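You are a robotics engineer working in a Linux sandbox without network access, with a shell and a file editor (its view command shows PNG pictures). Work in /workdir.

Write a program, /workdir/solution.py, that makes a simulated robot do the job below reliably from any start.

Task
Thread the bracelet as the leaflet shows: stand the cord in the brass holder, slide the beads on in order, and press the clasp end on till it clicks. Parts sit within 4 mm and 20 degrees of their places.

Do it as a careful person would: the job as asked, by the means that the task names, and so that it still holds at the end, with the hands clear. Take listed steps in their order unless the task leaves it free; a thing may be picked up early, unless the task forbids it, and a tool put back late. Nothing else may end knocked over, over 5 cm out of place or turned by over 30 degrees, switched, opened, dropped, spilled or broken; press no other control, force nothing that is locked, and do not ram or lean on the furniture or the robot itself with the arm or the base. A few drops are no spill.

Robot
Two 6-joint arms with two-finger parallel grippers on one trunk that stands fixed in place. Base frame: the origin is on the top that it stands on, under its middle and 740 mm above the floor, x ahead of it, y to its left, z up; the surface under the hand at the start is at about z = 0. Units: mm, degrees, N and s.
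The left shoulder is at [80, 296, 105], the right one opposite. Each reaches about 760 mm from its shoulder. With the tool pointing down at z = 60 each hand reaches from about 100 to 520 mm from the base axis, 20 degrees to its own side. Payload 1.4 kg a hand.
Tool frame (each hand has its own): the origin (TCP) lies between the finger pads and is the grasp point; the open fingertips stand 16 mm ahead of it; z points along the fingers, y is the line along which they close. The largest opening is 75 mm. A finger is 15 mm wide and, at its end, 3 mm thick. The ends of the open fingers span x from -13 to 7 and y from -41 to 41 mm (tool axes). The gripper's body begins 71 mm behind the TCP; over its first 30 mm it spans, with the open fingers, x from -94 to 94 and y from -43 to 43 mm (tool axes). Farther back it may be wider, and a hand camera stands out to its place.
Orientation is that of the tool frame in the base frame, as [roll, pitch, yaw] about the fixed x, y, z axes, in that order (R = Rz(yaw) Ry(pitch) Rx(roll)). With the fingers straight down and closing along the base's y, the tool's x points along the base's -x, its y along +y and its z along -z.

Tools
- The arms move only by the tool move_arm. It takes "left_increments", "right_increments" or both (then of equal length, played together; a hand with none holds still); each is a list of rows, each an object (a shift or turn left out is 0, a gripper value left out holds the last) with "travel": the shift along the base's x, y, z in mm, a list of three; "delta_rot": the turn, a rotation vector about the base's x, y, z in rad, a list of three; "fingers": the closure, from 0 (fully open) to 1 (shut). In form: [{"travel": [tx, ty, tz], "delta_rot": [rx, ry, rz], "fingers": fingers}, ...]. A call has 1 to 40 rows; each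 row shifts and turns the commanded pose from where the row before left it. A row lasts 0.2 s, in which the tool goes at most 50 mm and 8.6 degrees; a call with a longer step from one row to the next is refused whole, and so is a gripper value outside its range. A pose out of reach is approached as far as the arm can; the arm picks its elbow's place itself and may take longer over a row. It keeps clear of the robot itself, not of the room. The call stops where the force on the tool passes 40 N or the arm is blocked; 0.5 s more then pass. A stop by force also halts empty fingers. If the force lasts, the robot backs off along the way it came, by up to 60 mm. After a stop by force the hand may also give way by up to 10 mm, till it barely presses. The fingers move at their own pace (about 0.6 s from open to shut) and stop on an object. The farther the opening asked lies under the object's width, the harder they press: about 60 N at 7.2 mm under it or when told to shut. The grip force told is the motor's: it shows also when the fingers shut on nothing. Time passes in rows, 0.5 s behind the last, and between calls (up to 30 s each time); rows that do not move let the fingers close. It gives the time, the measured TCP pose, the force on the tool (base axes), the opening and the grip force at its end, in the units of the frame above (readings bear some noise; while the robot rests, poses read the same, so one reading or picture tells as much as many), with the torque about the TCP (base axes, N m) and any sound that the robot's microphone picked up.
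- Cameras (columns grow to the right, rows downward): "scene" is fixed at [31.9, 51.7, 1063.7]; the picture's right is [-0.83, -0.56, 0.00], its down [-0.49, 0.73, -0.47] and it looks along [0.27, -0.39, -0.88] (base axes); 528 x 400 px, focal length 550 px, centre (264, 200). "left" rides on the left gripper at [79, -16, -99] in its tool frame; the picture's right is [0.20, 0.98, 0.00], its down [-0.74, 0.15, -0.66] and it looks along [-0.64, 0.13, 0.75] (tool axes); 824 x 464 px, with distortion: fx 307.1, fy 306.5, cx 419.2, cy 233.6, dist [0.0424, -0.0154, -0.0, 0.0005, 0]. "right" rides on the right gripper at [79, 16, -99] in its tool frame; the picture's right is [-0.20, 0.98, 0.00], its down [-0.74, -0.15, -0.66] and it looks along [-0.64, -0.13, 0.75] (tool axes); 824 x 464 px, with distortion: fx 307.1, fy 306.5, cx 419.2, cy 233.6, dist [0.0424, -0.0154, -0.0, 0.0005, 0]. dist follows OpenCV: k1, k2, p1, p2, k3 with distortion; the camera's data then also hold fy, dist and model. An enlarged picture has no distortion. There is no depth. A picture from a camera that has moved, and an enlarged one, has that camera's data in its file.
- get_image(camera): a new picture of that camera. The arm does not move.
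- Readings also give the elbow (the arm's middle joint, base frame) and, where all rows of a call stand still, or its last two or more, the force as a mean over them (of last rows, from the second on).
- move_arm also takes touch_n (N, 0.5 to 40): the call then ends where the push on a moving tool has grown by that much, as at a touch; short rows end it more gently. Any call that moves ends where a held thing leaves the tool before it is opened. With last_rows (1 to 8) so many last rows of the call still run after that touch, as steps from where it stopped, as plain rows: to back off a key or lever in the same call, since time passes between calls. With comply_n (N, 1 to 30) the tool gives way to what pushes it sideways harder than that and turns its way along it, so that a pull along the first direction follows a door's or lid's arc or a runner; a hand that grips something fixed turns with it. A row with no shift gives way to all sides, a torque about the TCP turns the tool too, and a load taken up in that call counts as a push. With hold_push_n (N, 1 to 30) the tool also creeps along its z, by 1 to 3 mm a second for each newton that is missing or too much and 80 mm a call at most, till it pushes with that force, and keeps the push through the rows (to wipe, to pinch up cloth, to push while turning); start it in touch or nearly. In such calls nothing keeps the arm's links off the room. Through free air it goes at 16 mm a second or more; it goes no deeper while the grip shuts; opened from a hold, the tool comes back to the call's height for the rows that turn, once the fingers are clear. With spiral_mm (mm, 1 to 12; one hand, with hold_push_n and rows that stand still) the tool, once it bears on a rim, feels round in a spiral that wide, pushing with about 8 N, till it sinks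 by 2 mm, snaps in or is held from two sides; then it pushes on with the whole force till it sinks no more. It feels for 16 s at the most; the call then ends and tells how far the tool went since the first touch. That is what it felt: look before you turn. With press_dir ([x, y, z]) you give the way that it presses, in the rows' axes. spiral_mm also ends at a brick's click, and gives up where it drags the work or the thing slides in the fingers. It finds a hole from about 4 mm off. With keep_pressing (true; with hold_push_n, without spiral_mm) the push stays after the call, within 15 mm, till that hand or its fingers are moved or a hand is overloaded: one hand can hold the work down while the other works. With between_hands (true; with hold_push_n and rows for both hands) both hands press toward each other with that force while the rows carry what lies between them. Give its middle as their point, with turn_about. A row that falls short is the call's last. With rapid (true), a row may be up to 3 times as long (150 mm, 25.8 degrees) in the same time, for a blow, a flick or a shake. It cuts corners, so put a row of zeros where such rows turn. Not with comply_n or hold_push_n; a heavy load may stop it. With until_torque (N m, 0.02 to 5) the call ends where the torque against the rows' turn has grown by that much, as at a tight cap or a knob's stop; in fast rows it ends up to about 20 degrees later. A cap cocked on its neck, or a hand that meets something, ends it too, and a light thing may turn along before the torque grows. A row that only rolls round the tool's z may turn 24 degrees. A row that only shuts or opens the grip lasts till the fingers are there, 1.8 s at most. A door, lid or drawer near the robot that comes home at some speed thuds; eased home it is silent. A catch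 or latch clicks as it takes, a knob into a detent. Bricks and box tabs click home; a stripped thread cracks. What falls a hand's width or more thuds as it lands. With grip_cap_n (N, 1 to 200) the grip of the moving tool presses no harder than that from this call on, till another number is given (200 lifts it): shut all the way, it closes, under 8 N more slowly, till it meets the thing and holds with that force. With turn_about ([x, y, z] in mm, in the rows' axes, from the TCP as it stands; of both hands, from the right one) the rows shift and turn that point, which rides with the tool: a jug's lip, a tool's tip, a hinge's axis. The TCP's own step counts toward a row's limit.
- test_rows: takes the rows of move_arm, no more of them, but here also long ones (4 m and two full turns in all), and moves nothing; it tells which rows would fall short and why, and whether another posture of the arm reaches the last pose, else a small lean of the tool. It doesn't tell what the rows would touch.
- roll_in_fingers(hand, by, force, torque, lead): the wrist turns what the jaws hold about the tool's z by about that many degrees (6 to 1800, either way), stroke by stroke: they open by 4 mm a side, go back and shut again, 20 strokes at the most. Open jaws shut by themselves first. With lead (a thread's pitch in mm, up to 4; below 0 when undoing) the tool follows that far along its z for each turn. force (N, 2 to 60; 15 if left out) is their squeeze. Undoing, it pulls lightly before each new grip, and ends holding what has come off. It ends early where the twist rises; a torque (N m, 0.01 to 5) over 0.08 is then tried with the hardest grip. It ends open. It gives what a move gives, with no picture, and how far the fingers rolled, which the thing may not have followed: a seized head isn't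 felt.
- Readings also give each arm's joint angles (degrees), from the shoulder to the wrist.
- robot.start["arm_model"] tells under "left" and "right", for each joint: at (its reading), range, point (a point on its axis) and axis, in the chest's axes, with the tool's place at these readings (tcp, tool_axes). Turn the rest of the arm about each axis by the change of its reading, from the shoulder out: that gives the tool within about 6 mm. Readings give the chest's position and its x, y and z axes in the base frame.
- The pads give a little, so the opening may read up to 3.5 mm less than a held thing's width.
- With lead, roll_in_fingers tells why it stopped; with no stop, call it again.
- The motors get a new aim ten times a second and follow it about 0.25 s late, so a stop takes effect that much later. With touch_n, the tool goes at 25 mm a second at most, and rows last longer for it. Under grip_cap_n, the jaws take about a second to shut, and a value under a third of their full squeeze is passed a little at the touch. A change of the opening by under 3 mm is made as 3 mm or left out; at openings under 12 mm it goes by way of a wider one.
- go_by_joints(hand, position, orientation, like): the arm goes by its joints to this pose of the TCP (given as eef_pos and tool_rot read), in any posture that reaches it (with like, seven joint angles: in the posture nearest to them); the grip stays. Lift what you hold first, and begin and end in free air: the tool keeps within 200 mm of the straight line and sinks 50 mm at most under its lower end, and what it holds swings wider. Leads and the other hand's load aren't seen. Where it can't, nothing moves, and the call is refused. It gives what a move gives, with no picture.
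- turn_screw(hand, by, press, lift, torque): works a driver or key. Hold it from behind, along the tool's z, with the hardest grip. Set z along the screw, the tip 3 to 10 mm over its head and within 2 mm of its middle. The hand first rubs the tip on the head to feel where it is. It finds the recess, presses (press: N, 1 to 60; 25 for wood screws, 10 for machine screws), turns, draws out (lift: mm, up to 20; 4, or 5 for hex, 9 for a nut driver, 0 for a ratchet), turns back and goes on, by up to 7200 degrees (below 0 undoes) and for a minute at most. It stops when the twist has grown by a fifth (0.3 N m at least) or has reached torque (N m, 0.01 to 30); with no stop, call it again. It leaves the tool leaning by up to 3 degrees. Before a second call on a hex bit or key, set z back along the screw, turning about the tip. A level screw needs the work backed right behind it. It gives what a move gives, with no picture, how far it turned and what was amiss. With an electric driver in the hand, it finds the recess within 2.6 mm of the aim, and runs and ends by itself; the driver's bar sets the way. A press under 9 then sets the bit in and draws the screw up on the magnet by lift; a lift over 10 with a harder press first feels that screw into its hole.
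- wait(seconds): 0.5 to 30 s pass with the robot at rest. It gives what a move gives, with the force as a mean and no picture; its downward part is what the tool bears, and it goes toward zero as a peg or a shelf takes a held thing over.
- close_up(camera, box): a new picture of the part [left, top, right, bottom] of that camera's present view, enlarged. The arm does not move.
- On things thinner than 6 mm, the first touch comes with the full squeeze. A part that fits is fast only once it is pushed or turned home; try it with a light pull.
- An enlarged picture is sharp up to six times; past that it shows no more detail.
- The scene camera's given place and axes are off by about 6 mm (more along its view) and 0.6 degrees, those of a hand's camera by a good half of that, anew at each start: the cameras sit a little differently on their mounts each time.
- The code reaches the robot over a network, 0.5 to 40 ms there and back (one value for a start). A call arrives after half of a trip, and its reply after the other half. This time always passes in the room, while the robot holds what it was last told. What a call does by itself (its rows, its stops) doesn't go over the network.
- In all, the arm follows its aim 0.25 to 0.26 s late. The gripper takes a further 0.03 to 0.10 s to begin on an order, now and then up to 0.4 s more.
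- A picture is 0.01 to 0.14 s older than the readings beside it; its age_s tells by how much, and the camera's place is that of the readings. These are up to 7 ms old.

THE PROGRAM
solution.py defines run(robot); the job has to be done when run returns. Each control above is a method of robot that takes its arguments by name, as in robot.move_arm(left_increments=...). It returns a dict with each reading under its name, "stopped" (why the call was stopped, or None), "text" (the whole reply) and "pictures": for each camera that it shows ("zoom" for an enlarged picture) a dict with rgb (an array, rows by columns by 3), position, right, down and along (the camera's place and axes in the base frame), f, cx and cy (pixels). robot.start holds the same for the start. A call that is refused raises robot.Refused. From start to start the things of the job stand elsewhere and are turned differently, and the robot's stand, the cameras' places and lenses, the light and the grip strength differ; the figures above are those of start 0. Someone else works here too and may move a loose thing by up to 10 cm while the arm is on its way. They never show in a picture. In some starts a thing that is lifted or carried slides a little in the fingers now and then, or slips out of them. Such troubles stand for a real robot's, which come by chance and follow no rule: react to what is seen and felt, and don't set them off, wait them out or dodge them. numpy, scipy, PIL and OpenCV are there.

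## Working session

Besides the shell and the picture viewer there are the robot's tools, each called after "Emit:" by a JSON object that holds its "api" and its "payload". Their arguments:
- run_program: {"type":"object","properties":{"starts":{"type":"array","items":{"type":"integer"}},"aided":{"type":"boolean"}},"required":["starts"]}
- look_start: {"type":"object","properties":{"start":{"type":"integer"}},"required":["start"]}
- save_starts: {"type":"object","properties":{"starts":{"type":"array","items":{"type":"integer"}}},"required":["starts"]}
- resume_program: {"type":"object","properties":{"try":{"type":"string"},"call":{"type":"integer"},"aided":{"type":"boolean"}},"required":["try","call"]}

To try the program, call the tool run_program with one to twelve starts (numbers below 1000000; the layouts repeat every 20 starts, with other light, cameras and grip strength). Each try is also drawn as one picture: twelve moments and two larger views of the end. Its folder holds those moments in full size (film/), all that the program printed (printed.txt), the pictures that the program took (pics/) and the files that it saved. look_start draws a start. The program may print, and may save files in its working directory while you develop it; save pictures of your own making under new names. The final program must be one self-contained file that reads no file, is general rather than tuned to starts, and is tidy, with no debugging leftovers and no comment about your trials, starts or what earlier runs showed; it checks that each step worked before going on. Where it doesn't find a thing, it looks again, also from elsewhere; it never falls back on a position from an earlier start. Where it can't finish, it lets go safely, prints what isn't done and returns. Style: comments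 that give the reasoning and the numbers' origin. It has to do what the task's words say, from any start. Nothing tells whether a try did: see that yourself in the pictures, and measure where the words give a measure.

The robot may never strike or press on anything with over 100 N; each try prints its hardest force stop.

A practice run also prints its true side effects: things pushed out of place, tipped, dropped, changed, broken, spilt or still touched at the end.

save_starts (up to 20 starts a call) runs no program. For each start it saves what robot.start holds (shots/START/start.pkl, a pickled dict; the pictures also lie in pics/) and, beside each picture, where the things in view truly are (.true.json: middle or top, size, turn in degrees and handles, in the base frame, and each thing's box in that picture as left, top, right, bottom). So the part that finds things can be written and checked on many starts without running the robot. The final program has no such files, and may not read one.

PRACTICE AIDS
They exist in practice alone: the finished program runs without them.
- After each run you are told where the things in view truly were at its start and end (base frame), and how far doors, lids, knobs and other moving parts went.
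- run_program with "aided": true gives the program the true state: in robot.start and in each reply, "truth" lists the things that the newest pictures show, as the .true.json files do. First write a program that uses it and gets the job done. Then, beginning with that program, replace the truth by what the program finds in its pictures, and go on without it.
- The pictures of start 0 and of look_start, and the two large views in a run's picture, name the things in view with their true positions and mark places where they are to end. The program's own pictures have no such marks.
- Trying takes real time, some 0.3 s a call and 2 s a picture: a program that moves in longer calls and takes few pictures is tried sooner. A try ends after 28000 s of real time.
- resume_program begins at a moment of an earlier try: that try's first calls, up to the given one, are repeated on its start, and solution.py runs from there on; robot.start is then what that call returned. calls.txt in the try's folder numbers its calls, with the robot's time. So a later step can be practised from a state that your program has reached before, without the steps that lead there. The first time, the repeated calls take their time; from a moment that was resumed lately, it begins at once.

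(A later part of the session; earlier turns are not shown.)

View /workdir/my/sc2.png

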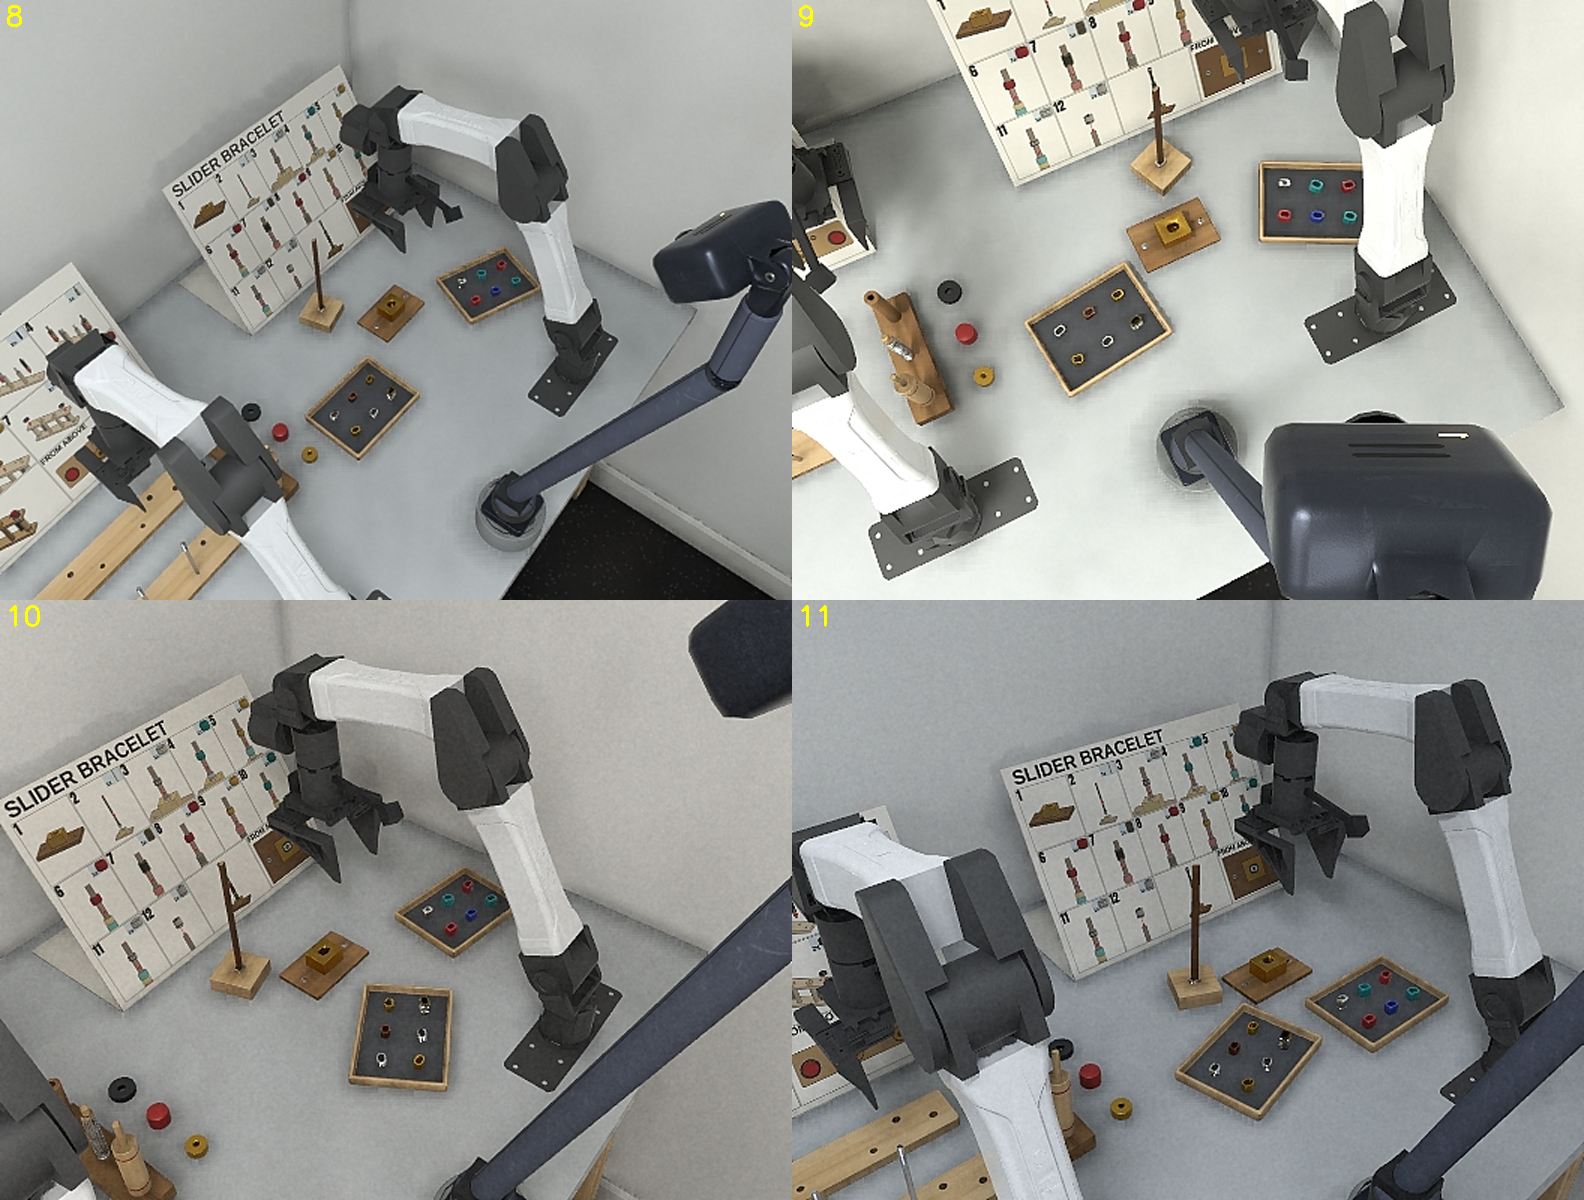

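View /workdir/my/sc3.png

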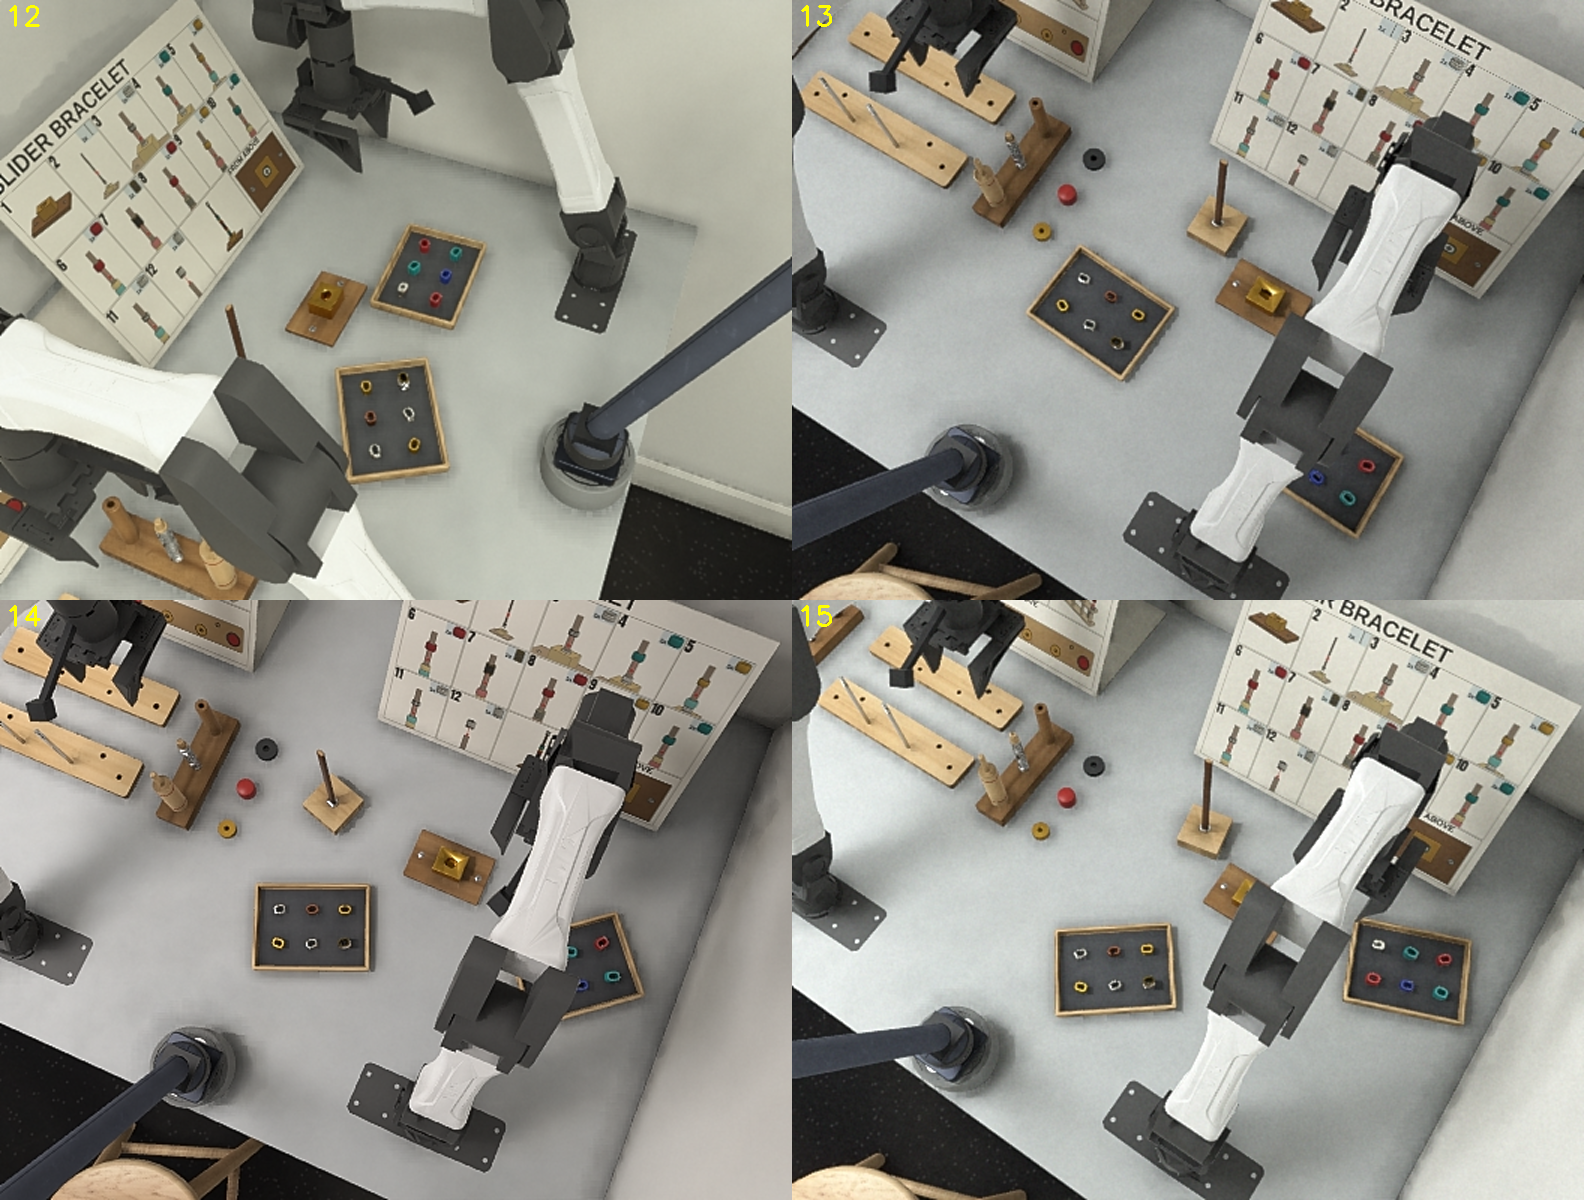

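View /workdir/my/sc4.png

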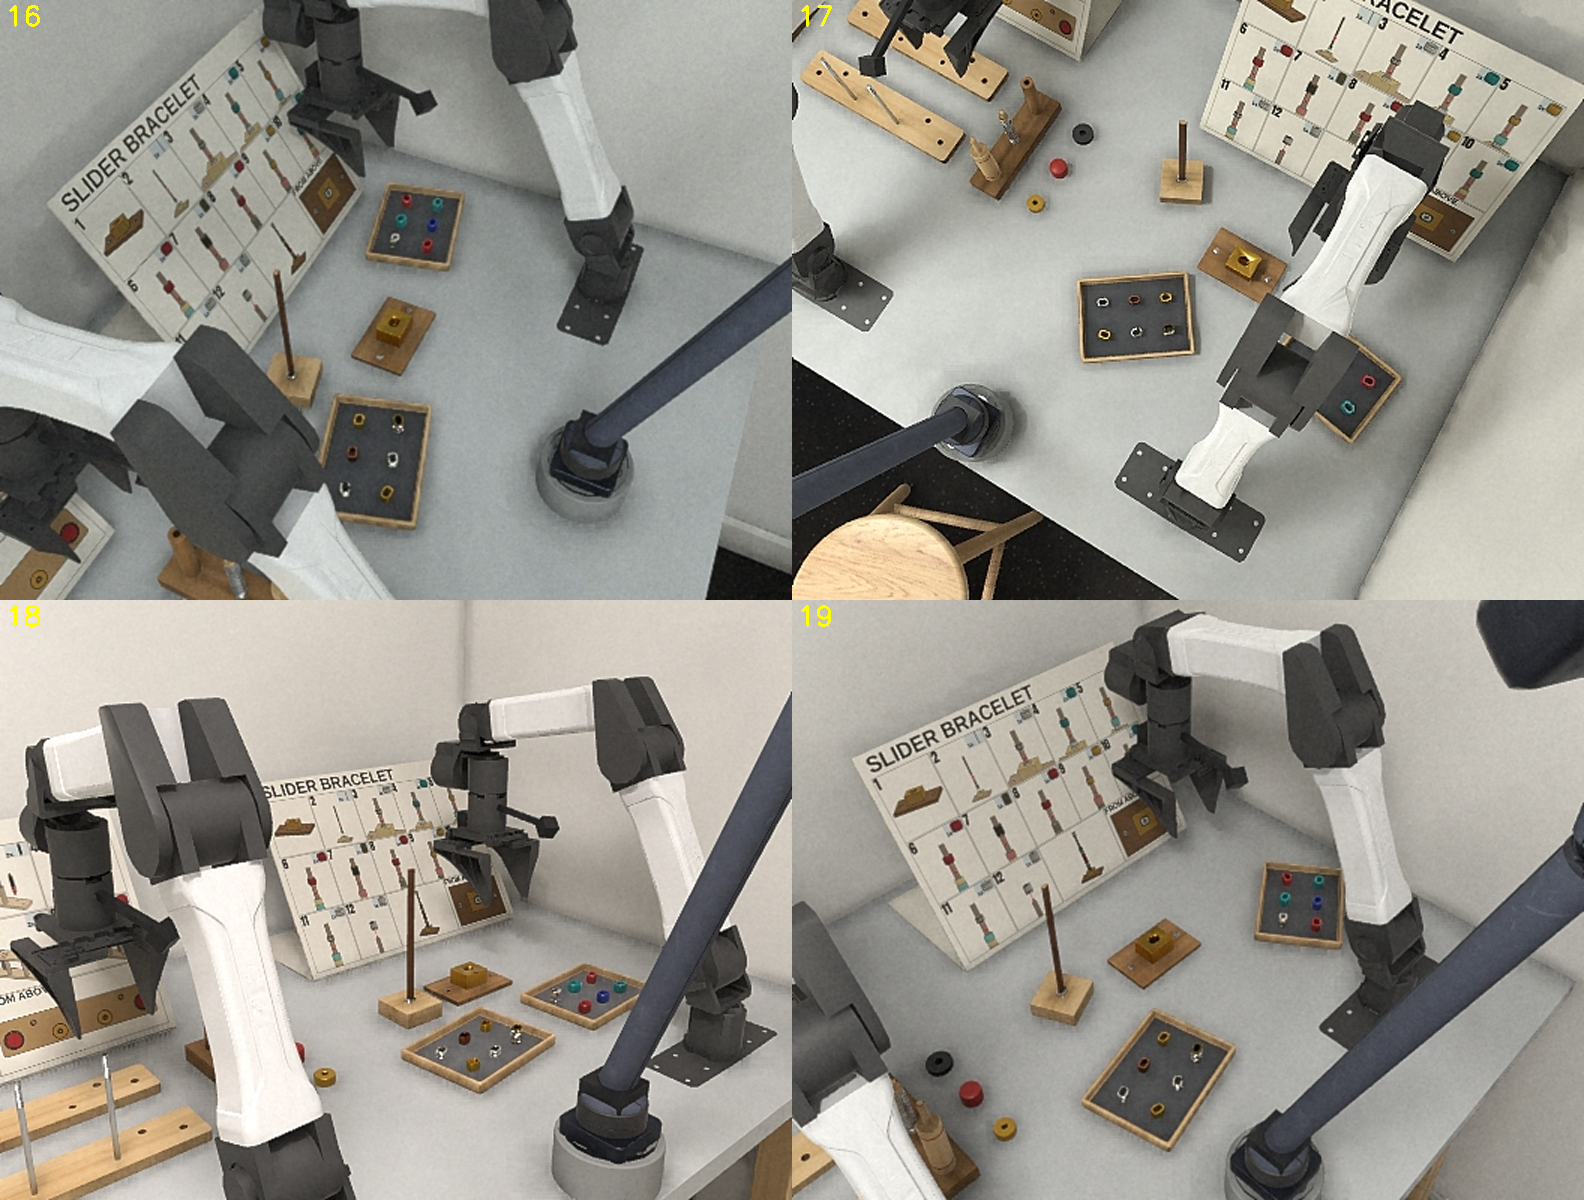

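```bash
cd /workdir; cat > solution.py <<'EOF'
import numpy as np, json
def run(robot):
    print(robot.start.get('truth'))
    for box in ([40,0,260,170],[60,80,250,235],[160,180,210,260],[215,170,280,230],[195,235,300,335],[280,180,370,260]):
        r=robot.close_up(camera='scene',box=box)
        p=r['pictures']['zoom']
        print(r['text'],{k:(v if k!='rgb' else v.shape) for k,v in p.items()})
    r=robot.close_up(camera='right',box=[440,60,660,240])
    p=r['pictures']['zoom']
    print(r['text'],{k:(v if k!='rgb' else v.shape) for k,v in p.items()})
    r=robot.get_image(camera='right')
    print(r.keys(), r['text'])
    r=robot.move_arm(right_increments=[{'travel':[0,0,30]}]*4)
    print(r.keys(), r['text'], r['pictures'].keys())
    print([m for m in dir(robot) if not m.startswith('_')])
EOF
```

```text
(no output)
```

Emit:
{"api": "run_program", "payload": {"starts": [0], "aided": true}}

```text
start 0: the program ran to its end; ended at 1 s after 9 calls; force stops 0; side effects: none; picture: runs/002_start0/film.png
truly, at the start (base frame, mm): silver ribbed spacer middle [305.0, -212.0, 9.0], turned -95.0 degrees; teal ceramic bead middle [164.0, -486.0, 11.0], turned -133.0 degrees; gold barrel bead middle [260.0, -200.0, 10.0], turned -124.0 degrees; red ceramic bead middle [203.0, -510.0, 11.0], turned -104.0 degrees; crystal barrel middle [239.0, -285.0, 14.0], turned -91.0 degrees; red ceramic bead middle [211.0, -411.0, 11.0], turned -125.0 degrees; gold barrel bead middle [283.0, -297.0, 10.0], turned -103.0 degrees; teal ceramic bead middle [226.0, -473.0, 11.0], turned -141.0 degrees; silver ribbed spacer middle [249.0, -243.0, 9.0], turned -87.0 degrees; brown bracelet cord middle [440.0, -250.0, 104.0], turned -92.0 degrees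; silver clasp end middle [250.0, -435.0, 12.0], turned -122.0 degrees; plain loom side middle [432.0, 180.0, 6.0], turned -90.0 degrees; bolted loom side middle [317.0, 180.0, 61.0], turned -90.0 degrees; blue ceramic bead middle [187.0, -448.0, 11.0], turned -129.0 degrees; ceramic bead tray middle [207.0, -460.0, 7.0], turned -122.0 degrees; spring comb middle [367.0, 385.0, 60.0], turned -90.0 degrees
truly, at the end (base frame, mm): silver ribbed spacer middle [305.0, -212.0, 9.0], turned -95.0 degrees; teal ceramic bead middle [164.0, -486.0, 11.0], turned -133.0 degrees; gold barrel bead middle [260.0, -200.0, 10.0], turned -124.0 degrees; red ceramic bead middle [203.0, -510.0, 11.0], turned -104.0 degrees; crystal barrel middle [239.0, -285.0, 14.0], turned -91.0 degrees; red ceramic bead middle [211.0, -411.0, 11.0], turned -125.0 degrees; gold barrel bead middle [283.0, -297.0, 10.0], turned -103.0 degrees; teal ceramic bead middle [226.0, -473.0, 11.0], turned -141.0 degrees; silver ribbed spacer middle [249.0, -243.0, 9.0], turned -87.0 degrees; brown bracelet cord middle [440.0, -250.0, 104.0], turned -92.0 degrees; silver clasp end middle [250.0, -435.0, 12.0], turned -122.0 degrees; plain loom side middle [432.0, 180.0, 6.0], turned -90.0 degrees; bolted loom side middle [317.0, 180.0, 61.0], turned -90.0 degrees; spring comb middle [367.0, 385.0, 60.0], turned -90.0 degrees; oak spacer tube middle [425.0, 385.0, 60.0], turned -90.0 degrees; warp roller middle [309.0, 385.0, 72.0], turned -90.0 degrees
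654, -0.3913, -0.8812]), 'f': 3663.3, 'cx': 374.0, 'cy': 200.0, 'age_s': 0.127, 'rgb': (400, 528, 3)}
4.00 times; it has an f, cx and cy of its own {'position': array([  31.9,   51.7, 1063.7]), 'right': array([-0.8276, -0.5613,  0.    ]), 'down': array([-0.4946,  0.7293, -0.4728]), 'along': array([ 0.2654, -0.3913, -0.8812]), 'f': 2198.0, 'cx': 330.0, 'cy': -140.0, 'age_s': 0.08, 'rgb': (400, 528, 3)}
5.00 times; it has an f, cx and cy of its own {'position': array([  31.9,   51.7, 1063.7]), 'right': array([-0.8276, -0.5613,  0.    ]), 'down': array([-0.4946,  0.7293, -0.4728]), 'along': array([ 0.2654, -0.3913, -0.8812]), 'f': 2747.5, 'cx': -41.0, 'cy': 100.0, 'age_s': 0.1, 'rgb': (400, 528, 3)}
2.58 times; it has an f, cx and cy of its own {'position': array([  81.6, -523.6,  222.4]), 'right': array([ 0.2058,  0.9784, -0.0184]), 'down': array([ 0.74  , -0.1432,  0.6572]), 'along': array([ 0.6404, -0.1489, -0.7535]), 'f': 792.3, 'cx': 81.2, 'cy': 443.4, 'age_s': 0.039, 'rgb': (460, 824, 3)}
dict_keys(['stopped', 'text', 'taken', 'truth', 'pictures']) taken
dict_keys(['stopped', 'text', 't', 'left_eef_pos', 'left_tool_rot', 'left_contact_force', 'left_ft_torque', 'left_width', 'left_gripper_force', 'left_joint angles', 'left_elbow', 'right_eef_pos', 'right_tool_rot', 'right_contact_force', 'right_ft_torque', 'right_width', 'right_gripper_force', 'right_joint angles', 'right_elbow', 'right hand out of reach, approached as far as the arm can', "right joints allow a turn about the tool's z of", 'chest position', 'chest axes', 'truth', 'pictures']) t: 1.3
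left_eef_pos: [386.9, 220.7, 134.0]
left_tool_rot: [-180.0, -1.6, 179.9]
left_contact_force: [0.2, 0.6, 0.1]
left_ft_torque: [-0.01, 0.0, -0.01]
left_width: 75.0
left_gripper_force: 0.0
left_joint angles: [12.0, 26.0, 0.0, 70.8, 84.8, 89.6, 11.8]
left_elbow: [193.1, 272.0, 342.1]
right_eef_pos: [161.3, -544.1, 181.9]
right_tool_rot: [-178.9, -0.2, 179.6]
right_contact_force: [-0.5, 0.7, -0.6]
right_ft_torque: [-0.03, -0.01, -0.03]
right_width: 75.0
right_gripper_force: 0.0
right_joint angles: [-58.9, 3.1, 0.0, 88.4, 87.7, 90.7, -58.5]
right_elbow: [78.0, -328.9, 369.0]
right hand out of reach, approached as far as the arm can: row 3 (row 3: joint 4 at its end (1 is at the shoulder); short by 31.0 mm and 0.0 degrees)
right joints allow a turn about the tool's z of: [40.0, -60.0]
chest position: [0.2, 0.2, 104.9]
chest axes: [[1.0, 0.0, 0.0], [0.0, 1.0, 0.0], [0.0, 0.0, 1.0]] dict_keys([])
['Refused', 'start']
```

```bash
cd /workdir; ls -R runs/002_start0; cat runs/002_start0/calls.txt; python3 -c "
import cv2,glob,numpy as np
fs=sorted(glob.glob('runs/002_start0/pics/*zoom*.png'))
print(fs)
ims=[cv2.imread(f) for f in fs]
a=np.vstack([np.hstack(ims[0:3]),np.hstack(ims[3:6])])
cv2.imwrite('my/a.png',a)
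"
```

```text
runs/002_start0:
calls.txt
film
film.png
pics
printed.txt
solution.py

runs/002_start0/film:
00_0s.png
01_0s.png
02_0s.png
03_0s.png
04_0s.png
05_0s.png
06_1s.png
07_1s.png
08_1s.png
09_1s.png
10_1s.png
11_1s.png

runs/002_start0/pics:
000_left.json
000_left.png
000_right.json
000_right.png
000_scene.json
000_scene.png
001_zoom.json
001_zoom.png
002_zoom.json
002_zoom.png
003_zoom.json
003_zoom.png
004_zoom.json
004_zoom.png
005_zoom.json
005_zoom.png
006_zoom.json
006_zoom.png
007_zoom.json
007_zoom.png
008_right.json
008_right.png
1 0.0 s close_up
2 0.1 s close_up
3 0.1 s close_up
4 0.1 s close_up
5 0.1 s close_up
6 0.1 s close_up
7 0.2 s close_up
8 0.2 s get_image
9 1.3 s move_arm
['runs/002_start0/pics/001_zoom.png', 'runs/002_start0/pics/002_zoom.png', 'runs/002_start0/pics/003_zoom.png', 'runs/002_start0/pics/004_zoom.png', 'runs/002_start0/pics/005_zoom.png', 'runs/002_start0/pics/006_zoom.png', 'runs/002_start0/pics/007_zoom.png']
```

View /workdir/my/a.png

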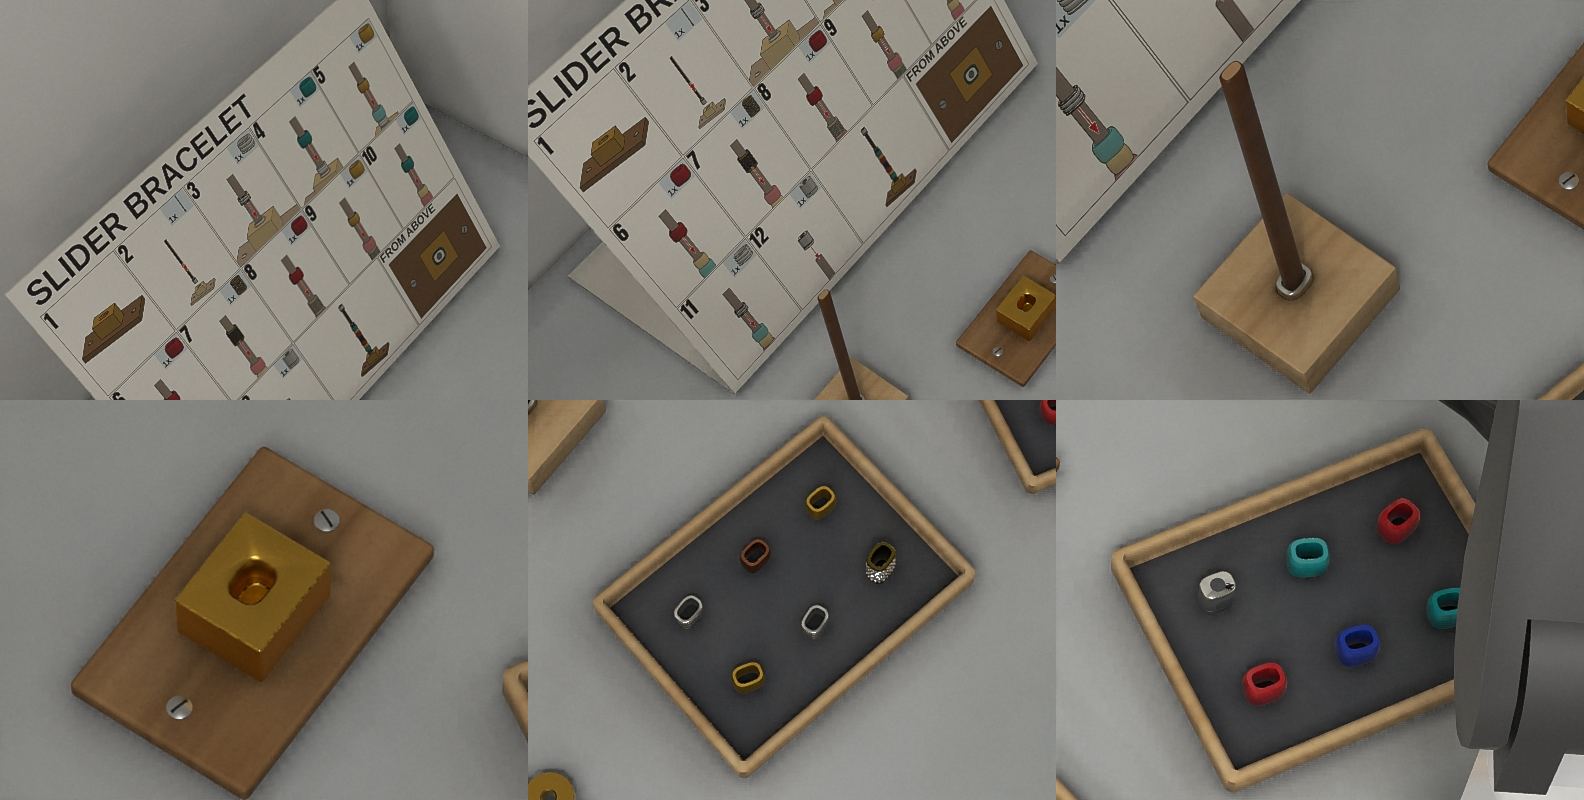

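```bash
cd /workdir; cat > kin.py <<'EOF'
import numpy as np, pickle
from scipy.spatial.transform import Rotation as Rot
class Kin:
    def __init__(s, start, side):
        m=start['arm_model'][side]; idx=[0,1,3,4,5,6]
        s.at=np.array(m['at'])[idx]; s.rng=np.array(m['range'])[idx]
        s.pt=np.array(m['point'])[idx]+np.array([0,0,105.]); s.ax=np.array(m['axis'])[idx]
        s.ax/=np.linalg.norm(s.ax,axis=1)[:,None]
        s.tcp=np.array(m['tcp'])+np.array([0,0,105.]); s.R=Rot.from_matrix(np.array(m['tool_axes']).T).as_matrix()
    def fk(s,q,full=False):
        R=np.eye(3); t=np.zeros(3); P=[];A=[]
        for i in range(6):
            P.append(R@s.pt[i]+t); A.append(R@s.ax[i])
            Ri=Rot.from_rotvec(s.ax[i]*np.radians(q[i]-s.at[i])).as_matrix()
            t=t+R@(s.pt[i]-Ri@s.pt[i]); R=R@Ri
        p=R@s.tcp+t
        if full: return p,R@s.R,np.array(P),np.array(A)
        return p,R@s.R
    def ik(s,p,R,q0=None,n=60):
        q=np.array(s.at if q0 is None else q0,float)
        for _ in range(n):
            pp,RR,P,A=s.fk(q,True)
            e=np.r_[p-pp,200*Rot.from_matrix(R@RR.T).as_rotvec()]
            if np.abs(e).max()<0.01: break
            J=np.vstack([np.cross(A,pp-P).T,200*A.T])
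            dq=np.degrees(np.linalg.solve(J.T@J+25*np.eye(6),J.T@e))
            q+=dq*min(1,20/np.abs(dq).max())
        return q,np.abs(e).max()
    def margin(s,q): return np.minimum(q-s.rng[:,0],s.rng[:,1]-q)
def toolR(head,tilt):
    # head: azimuth of the tool's -x when down; tilt>0 leans the fingers toward that azimuth
    return Rot.from_euler('z',head,degrees=True).as_matrix()@Rot.from_euler('y',-tilt,degrees=True).as_matrix()@np.diag([-1.,1,-1])
if __name__=='__main__':
    d=pickle.load(open('shots/2/start.pkl','rb'))
    print(d['arm_model']['right']); print(d['right_eef_pos'],d['right_tool_rot'])
    print(d['arm_model']['left'])
    k=Kin(d,'right')
    np.set_printoptions(precision=0,suppress=True)
    for tilt in (0,15,30,45):
        for r in (150,200,250,300,350,400,450,500):
            out=[]
            for z in (20,100,200,240,280):
                q,e=k.ik(np.array([60+r,-300,z]),toolR(0,tilt))
                out.append('%5.0f'%k.margin(q).min() if e<0.1 else '    X')
            print(tilt,r,*out)
EOF
python3 kin.py
```

```text
{'at': [0.42, 26.57, 0.0, 73.43, 82.34, 89.73, 0.35], 'range': [[-148.0, 173.0], [-88.0, 118.0], [0.0, 0.0], [2.0, 175.0], [-88.0, 88.0], [2.0, 178.0], [-118.0, 118.0]], 'point': [[60.0, -300.0, -40.9], [80.0, -299.8, 0.0], [80.0, -299.8, 0.0], [198.1, -299.0, 236.1], [449.8, -297.1, 252.7], [486.2, -296.9, 177.1], [445.3, -297.0, 143.5]], 'axis': [[0.0, 0.0, 1.0], [-0.0074, 1.0, 0.0], [0.0, 0.0, 0.0], [-0.0074, 1.0, 0.0], [-0.0074, 1.0, 0.0], [-0.9991, -0.0073, 0.0409], [-0.0409, 0.0044, -0.9992]], 'slides': [False, False, False, False, False, False, False], 'tcp': [396.0, -296.5, 14.4], 'tool_axes': [[-0.9992, -0.0013, 0.0409], [-0.0011, 1.0, 0.0044], [-0.0409, 0.0044, -0.9992]]}
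[396.1, -296.6, 119.4] [179.7, -2.3, -179.9]
{'at': [0.39, 25.8, 0.0, 76.4, 79.2, 89.77, 0.48], 'range': [[-148.0, 173.0], [-88.0, 118.0], [0.0, 0.0], [2.0, 175.0], [-88.0, 88.0], [2.0, 178.0], [-118.0, 118.0]], 'point': [[60.0, 300.0, -40.9], [80.0, 299.8, 0.0], [80.0, 299.8, 0.0], [194.9, 299.1, 237.7], [447.0, 297.3, 244.6], [484.7, 297.1, 169.7], [444.4, 297.2, 135.3]], 'axis': [[0.0, 0.0, -1.0], [0.0068, 1.0, 0.0], [0.0, 0.0, 0.0], [0.0068, 1.0, 0.0], [0.0068, 1.0, 0.0], [0.9997, -0.0068, -0.0244], [0.0244, 0.0039, 0.9997]], 'slides': [False, False, False, False, False, False, False], 'tcp': [397.2, 296.7, 5.5], 'tool_axes': [[-0.9997, -0.0016, 0.0244], [-0.0017, 1.0, -0.0038], [-0.0244, -0.0039, -0.9997]]}
0 150    35    16    -7   -16   -25
0 200    37    18    -5   -14   -25
0 250    36    18    -5   -16   -29
0 300    33    16    -8   -21     X
0 350    29    12   -16     X     X
0 400    21     3     X     X     X
0 450     9     X     X     X     X
0 500     X     X     X     X     X
15 150    25    23     3    -6   -15
15 200    33    29     7    -2   -12
15 250    43    32     9    -0   -11
15 300    51    33     9    -1   -14
15 350    49    31     7    -5     X
15 400    44    27     1     X     X
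15 450    38    20     X     X     X
15 500    28     X     X     X     X
30 150    16    30    12     5    -3
30 200    21    38    19    11     2
30 250    28    44    24    15     6
30 300    38    49    27    18     8
30 350    49    51    28    18     7
30 400    61    50    26    16     1
30 450    63    46    22     8     X
30 500    58    41     8     X     X
45 150     7    21    22    16    10
45 200     9    27    31    24    17
45 250    14    31    39    31    23
45 300    23    37    44    36    27
45 350    33    45    48    39    30
45 400    44    55    49    40    30
45 450    56    67    49    39    28
45 500    70    68    46    35    20
```

```bash
cd /workdir; cat > lib0.py <<'EOF'
import numpy as np, pickle
from scipy.spatial.transform import Rotation as Rot
np.set_printoptions(precision=2,suppress=True,linewidth=200)
def toolR(head,tilt):
    return Rot.from_euler('z',head,degrees=True).as_matrix()@Rot.from_euler('y',-tilt,degrees=True).as_matrix()@np.diag([-1.,1,-1])
LOG=[]
def rv(R): return Rot.from_matrix(R).as_rotvec()
class Arm:
    def __init__(s,robot,side):
        s.robot=robot; s.side=side; s.take(robot.start); s.cp=s.p.copy(); s.cR=s.R.copy()
    def take(s,r):
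        s.r=r; s.p=np.array(r[s.side+'_eef_pos']); s.R=Rot.from_euler('xyz',r[s.side+'_tool_rot'],degrees=True).as_matrix()
        s.F=np.array(r[s.side+'_contact_force']); s.w=r[s.side+'_width']; s.q=np.array(r[s.side+'_joint angles'])[[0,1,3,4,5,6]]
    def rows(s,rows,**k):
        r=s.robot.move_arm(**{s.side+'_increments':rows},**k); s.take(r)
        for x in rows:
            s.cp=s.cp+np.array(x.get('travel',[0,0,0])); s.cR=Rot.from_rotvec(x.get('delta_rot',[0,0,0])).as_matrix()@s.cR
        extra={k:v for k,v in r.items() if not (k.startswith('left_') or k.startswith('right_') or k.startswith('chest') or k in('text','truth','pictures','t') or 'allow a turn' in k) and v is not None}
        print(s.side[0],'t',r['t'],'cmd',s.cp,'err',s.p-s.cp,np.degrees(rv(s.R@s.cR.T)),'F',s.F,'w',s.w,'q',s.q,extra)
        LOG.append(('move',s.side,s.cp.copy(),s.cR.copy(),{k:v for k,v in r.items() if k!='pictures'}))
        return r
    def to(s,p,R=None,f=None,step=25,hold=0,**k):
        R=s.cR if R is None else R
        d=np.array(p,float)-s.cp; w=rv(R@s.cR.T)
        n=int(max(1,np.ceil(np.linalg.norm(d)/step),np.ceil(np.degrees(np.linalg.norm(w))/7)))
        rows=[{'travel':(d/n).tolist(),'delta_rot':(w/n).tolist()} for _ in range(n)]+[{} for _ in range(hold)]
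        if f is not None:
            for x in rows: x['fingers']=f
        return s.rows(rows,**k)
def snap(robot,cam,box=None,tag=''):
    r=robot.get_image(camera=cam) if box is None else robot.close_up(camera=cam,box=[int(b) for b in box])
    p=r['pictures'][cam if box is None else 'zoom']
    LOG.append(('pic',cam,tag,p,r.get('truth')))
    return p
def save(robot):
    pickle.dump((robot.start,LOG),open('log.pkl','wb'))
def proj(p,X):
    d=np.array(X,float)-p['position']; z=d@p['along']
    return np.array([p['cx']+p['f']*(d@p['right'])/z,p['cy']+p['f']*(d@p['down'])/z]).T
def zbox(u,v,k=6,W=824,H=464):
    w,h=W/k/2,H/k/2
    u=min(max(u,w),W-w); v=min(max(v,h),H-h)
    return [u-w,v-h,u+w,v+h]
EOF
cat > exp.py <<'EOF'
def run(robot):
    R=Arm(robot,'right'); L=Arm(robot,'left')
    for i in range(3): R.rows([{}]*2)
    R.to([380,-290,120],toolR(0,30))
    for i in range(2): R.rows([{}]*2)
    for ax in range(3):
        for sg,n in ((1,6),(-1,8),(1,2)):
            for i in range(n):
                d=np.zeros(3); d[ax]=sg*1.0
                R.rows([{'travel':d.tolist()}])
    # side view of the right gripper
    R.to([330,-120,150],toolR(0,30))
    L.to([330,170,260],toolR(0,30))
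    L.to([330,150,260],toolR(-70,40))
    snap(robot,'left'); snap(robot,'right')
    R.rows([{'fingers':0.8}]*4)
    snap(robot,'left'); snap(robot,'right')
    snap(robot,'left',zbox(412,232,2))
    R.rows([{'fingers':1}]*4)
    snap(robot,'right'); snap(robot,'right',zbox(440,215,3))
    save(robot)
EOF
cat lib0.py exp.py > solution.py
```

```text
(no output)
```

Emit:
{"api": "run_program", "payload": {"starts": [4], "aided": true}}

```text
start 4: the program ran to its end; ended at 50 s after 66 calls; force stops 0; side effects: none; picture: runs/003_start4/film.png
truly, at the start (base frame, mm): silver ribbed spacer middle [340.0, 104.0, 9.0], turned -89.0 degrees; teal ceramic bead middle [196.0, -262.0, 11.0], turned -132.0 degrees; gold barrel bead middle [295.0, 111.0, 10.0], turned -118.0 degrees; red ceramic bead middle [235.0, -285.0, 11.0], turned -103.0 degrees; crystal barrel middle [282.0, 24.0, 14.0], turned -85.0 degrees; red ceramic bead middle [241.0, -186.0, 11.0], turned -124.0 degrees; gold barrel bead middle [328.0, 17.0, 10.0], turned -97.0 degrees; teal ceramic bead middle [258.0, -247.0, 11.0], turned -140.0 degrees; silver ribbed spacer middle [289.0, 67.0, 9.0], turned -81.0 degrees; brown bracelet cord middle [462.0, 2.0, 104.0], turned -100.0 degrees; silver clasp end middle [281.0, -210.0, 12.0], turned -121.0 degrees; oak spacer tube middle [425.0, 275.0, 60.0], turned -90.0 degrees; spring comb middle [367.0, 275.0, 60.0], turned -90.0 degrees; warp roller middle [309.0, 275.0, 72.0], turned -90.0 degrees; oak parts rack middle [367.0, 275.0, 18.0], turned -90.0 degrees; red roller knob middle [367.0, 202.0, 10.0], turned -90.0 degrees
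truly, at the end (base frame, mm): silver ribbed spacer middle [340.0, 104.0, 9.0], turned -89.0 degrees; teal ceramic bead middle [196.0, -262.0, 11.0], turned -132.0 degrees; gold barrel bead middle [295.0, 111.0, 10.0], turned -118.0 degrees; red ceramic bead middle [235.0, -285.0, 11.0], turned -103.0 degrees; crystal barrel middle [282.0, 24.0, 14.0], turned -85.0 degrees; red ceramic bead middle [241.0, -186.0, 11.0], turned -124.0 degrees; gold barrel bead middle [328.0, 17.0, 10.0], turned -97.0 degrees; teal ceramic bead middle [258.0, -247.0, 11.0], turned -140.0 degrees; silver ribbed spacer middle [289.0, 67.0, 9.0], turned -81.0 degrees; brown bracelet cord middle [462.0, 2.0, 104.0], turned -100.0 degrees; silver clasp end middle [281.0, -210.0, 12.0], turned -121.0 degrees; blue ceramic bead middle [218.0, -224.0, 11.0], turned -128.0 degrees; ceramic bead tray middle [238.0, -236.0, 7.0], turned -121.0 degrees; warp roller middle [309.0, 275.0, 72.0], turned -90.0 degrees; beech cord block middle [462.0, 2.0, 11.0], turned -100.0 degrees; copper barrel bead middle [334.0, 61.0, 10.0], turned -93.0 degrees
] [-0.09  0.2   0.15] F [ 0.7 -0.3 -0.4] w 75.0 q [  2.   -7.3 114.2  43.3  91.    1.6] {}
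r t 32.4 cmd [ 380. -290.  125.] err [-0.6 -0.9 -1.3] [-0.09  0.2   0.05] F [-0.9  0.4 -1.1] w 75.0 q [  1.9  -7.3 113.9  43.6  90.9   1.5] {}
r t 33.1 cmd [ 380. -290.  126.] err [-0.5 -0.4 -2.3] [-0.09  0.3   0.15] F [ 0.3 -0.1 -1.2] w 75.0 q [  2.   -7.3 114.   43.6  91.    1.6] {}
r t 33.9 cmd [ 380. -290.  125.] err [-0.5 -0.7 -1.2] [-0.09  0.2   0.15] F [-0.1 -0.5  0.3] w 75.0 q [  2.   -7.3 114.   43.6  91.    1.6] {}
r t 34.6 cmd [ 380. -290.  124.] err [-0.4 -0.7 -0.3] [-0.09  0.2   0.05] F [ 0.3  0.  -0.5] w 75.0 q [  2.   -7.3 114.   43.6  91.    1.6] {}
r t 35.3 cmd [ 380. -290.  123.] err [-0.4 -0.9  0.7] [-0.09  0.2   0.05] F [ 0.   0.7 -0.2] w 75.0 q [  1.9  -7.3 114.   43.6  91.    1.6] {}
r t 36.0 cmd [ 380. -290.  122.] err [-0.4 -0.4  1.2] [-0.09  0.2   0.15] F [ 1.  -0.5 -0.5] w 75.0 q [  2.   -7.3 114.1  43.4  91.    1.6] {}
r t 36.7 cmd [ 380. -290.  121.] err [-0.8 -0.8  0.6] [-0.09  0.2   0.05] F [ 1.  -0.1  0.3] w 75.0 q [  2.   -7.3 114.4  43.1  91.    1.6] {}
r t 37.4 cmd [ 380. -290.  120.] err [-0.6 -0.8  0.6] [-0.   0.1  0.1] F [ 2.5 -0.9  1.8] w 75.0 q [  1.9  -7.3 114.7  42.7  91.    1.6] {}
r t 38.1 cmd [ 380. -290.  119.] err [-0.6 -0.5  1.5] [-0.09  0.2   0.15] F [ 1.5 -0.6  0.9] w 75.0 q [  2.   -7.3 114.7  42.8  91.    1.6] {}
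r t 38.8 cmd [ 380. -290.  118.] err [-0.6 -0.2  1. ] [-0.09  0.2   0.15] F [ 0.6 -1.   0.4] w 75.0 q [  2.1  -7.3 115.1  42.4  91.    1.6] {}
r t 39.5 cmd [ 380. -290.  119.] err [-0.6 -0.6  0.1] [-0.09  0.2   0.05] F [-0.4  0.2 -0.7] w 75.0 q [  2.   -7.3 115.   42.4  91.    1.6] {}
r t 40.3 cmd [ 380. -290.  120.] err [-0.5 -0.8 -1. ] [-0.09  0.2   0.05] F [-1.   0.1  0. ] w 75.0 q [  1.9  -7.3 115.   42.4  91.    1.6] {}
r t 42.4 cmd [ 330. -120.  150.] err [ 0.9 -0.1  0.7] [0.17 0.1  0.3 ] F [-0.3 -2.4 -2. ] w 75.0 q [ 38.4  -3.  103.2  55.3 107.8  34.2] {}
l t 44.5 cmd [330. 170. 260.] err [ 1.3 -0.1 -3.7] [0.26 0.6  0.15] F [-0.2  1.  -1.9] w 75.0 q [ 29.8  -2.4  77.6  78.9 104.4  26.6] {}
l t 47.2 cmd [330. 150. 260.] err [0.6 0.  0.1] [ 0.01 -0.32 -0.04] F [ 1.7 -0.1  1.6] w 75.0 q [ 18.4  -4.9  82.1  75.   59.9 -44.1] {}
r t 48.9 cmd [ 330. -120.  150.] err [1.1 0.  0.8] [ 0.17  0.1  -0.  ] F [-1.   0.1 -0.3] w 15.1 q [ 38.4  -2.9 103.1  55.4 107.9  34.6] {}
r t 50.5 cmd [ 330. -120.  150.] err [ 1.2 -0.2  0.8] [ 0.17  0.1  -0.  ] F [-0.2  0.4 -0.3] w 0.0 q [ 38.4  -2.9 103.1  55.4 107.9  34.5] {}
```

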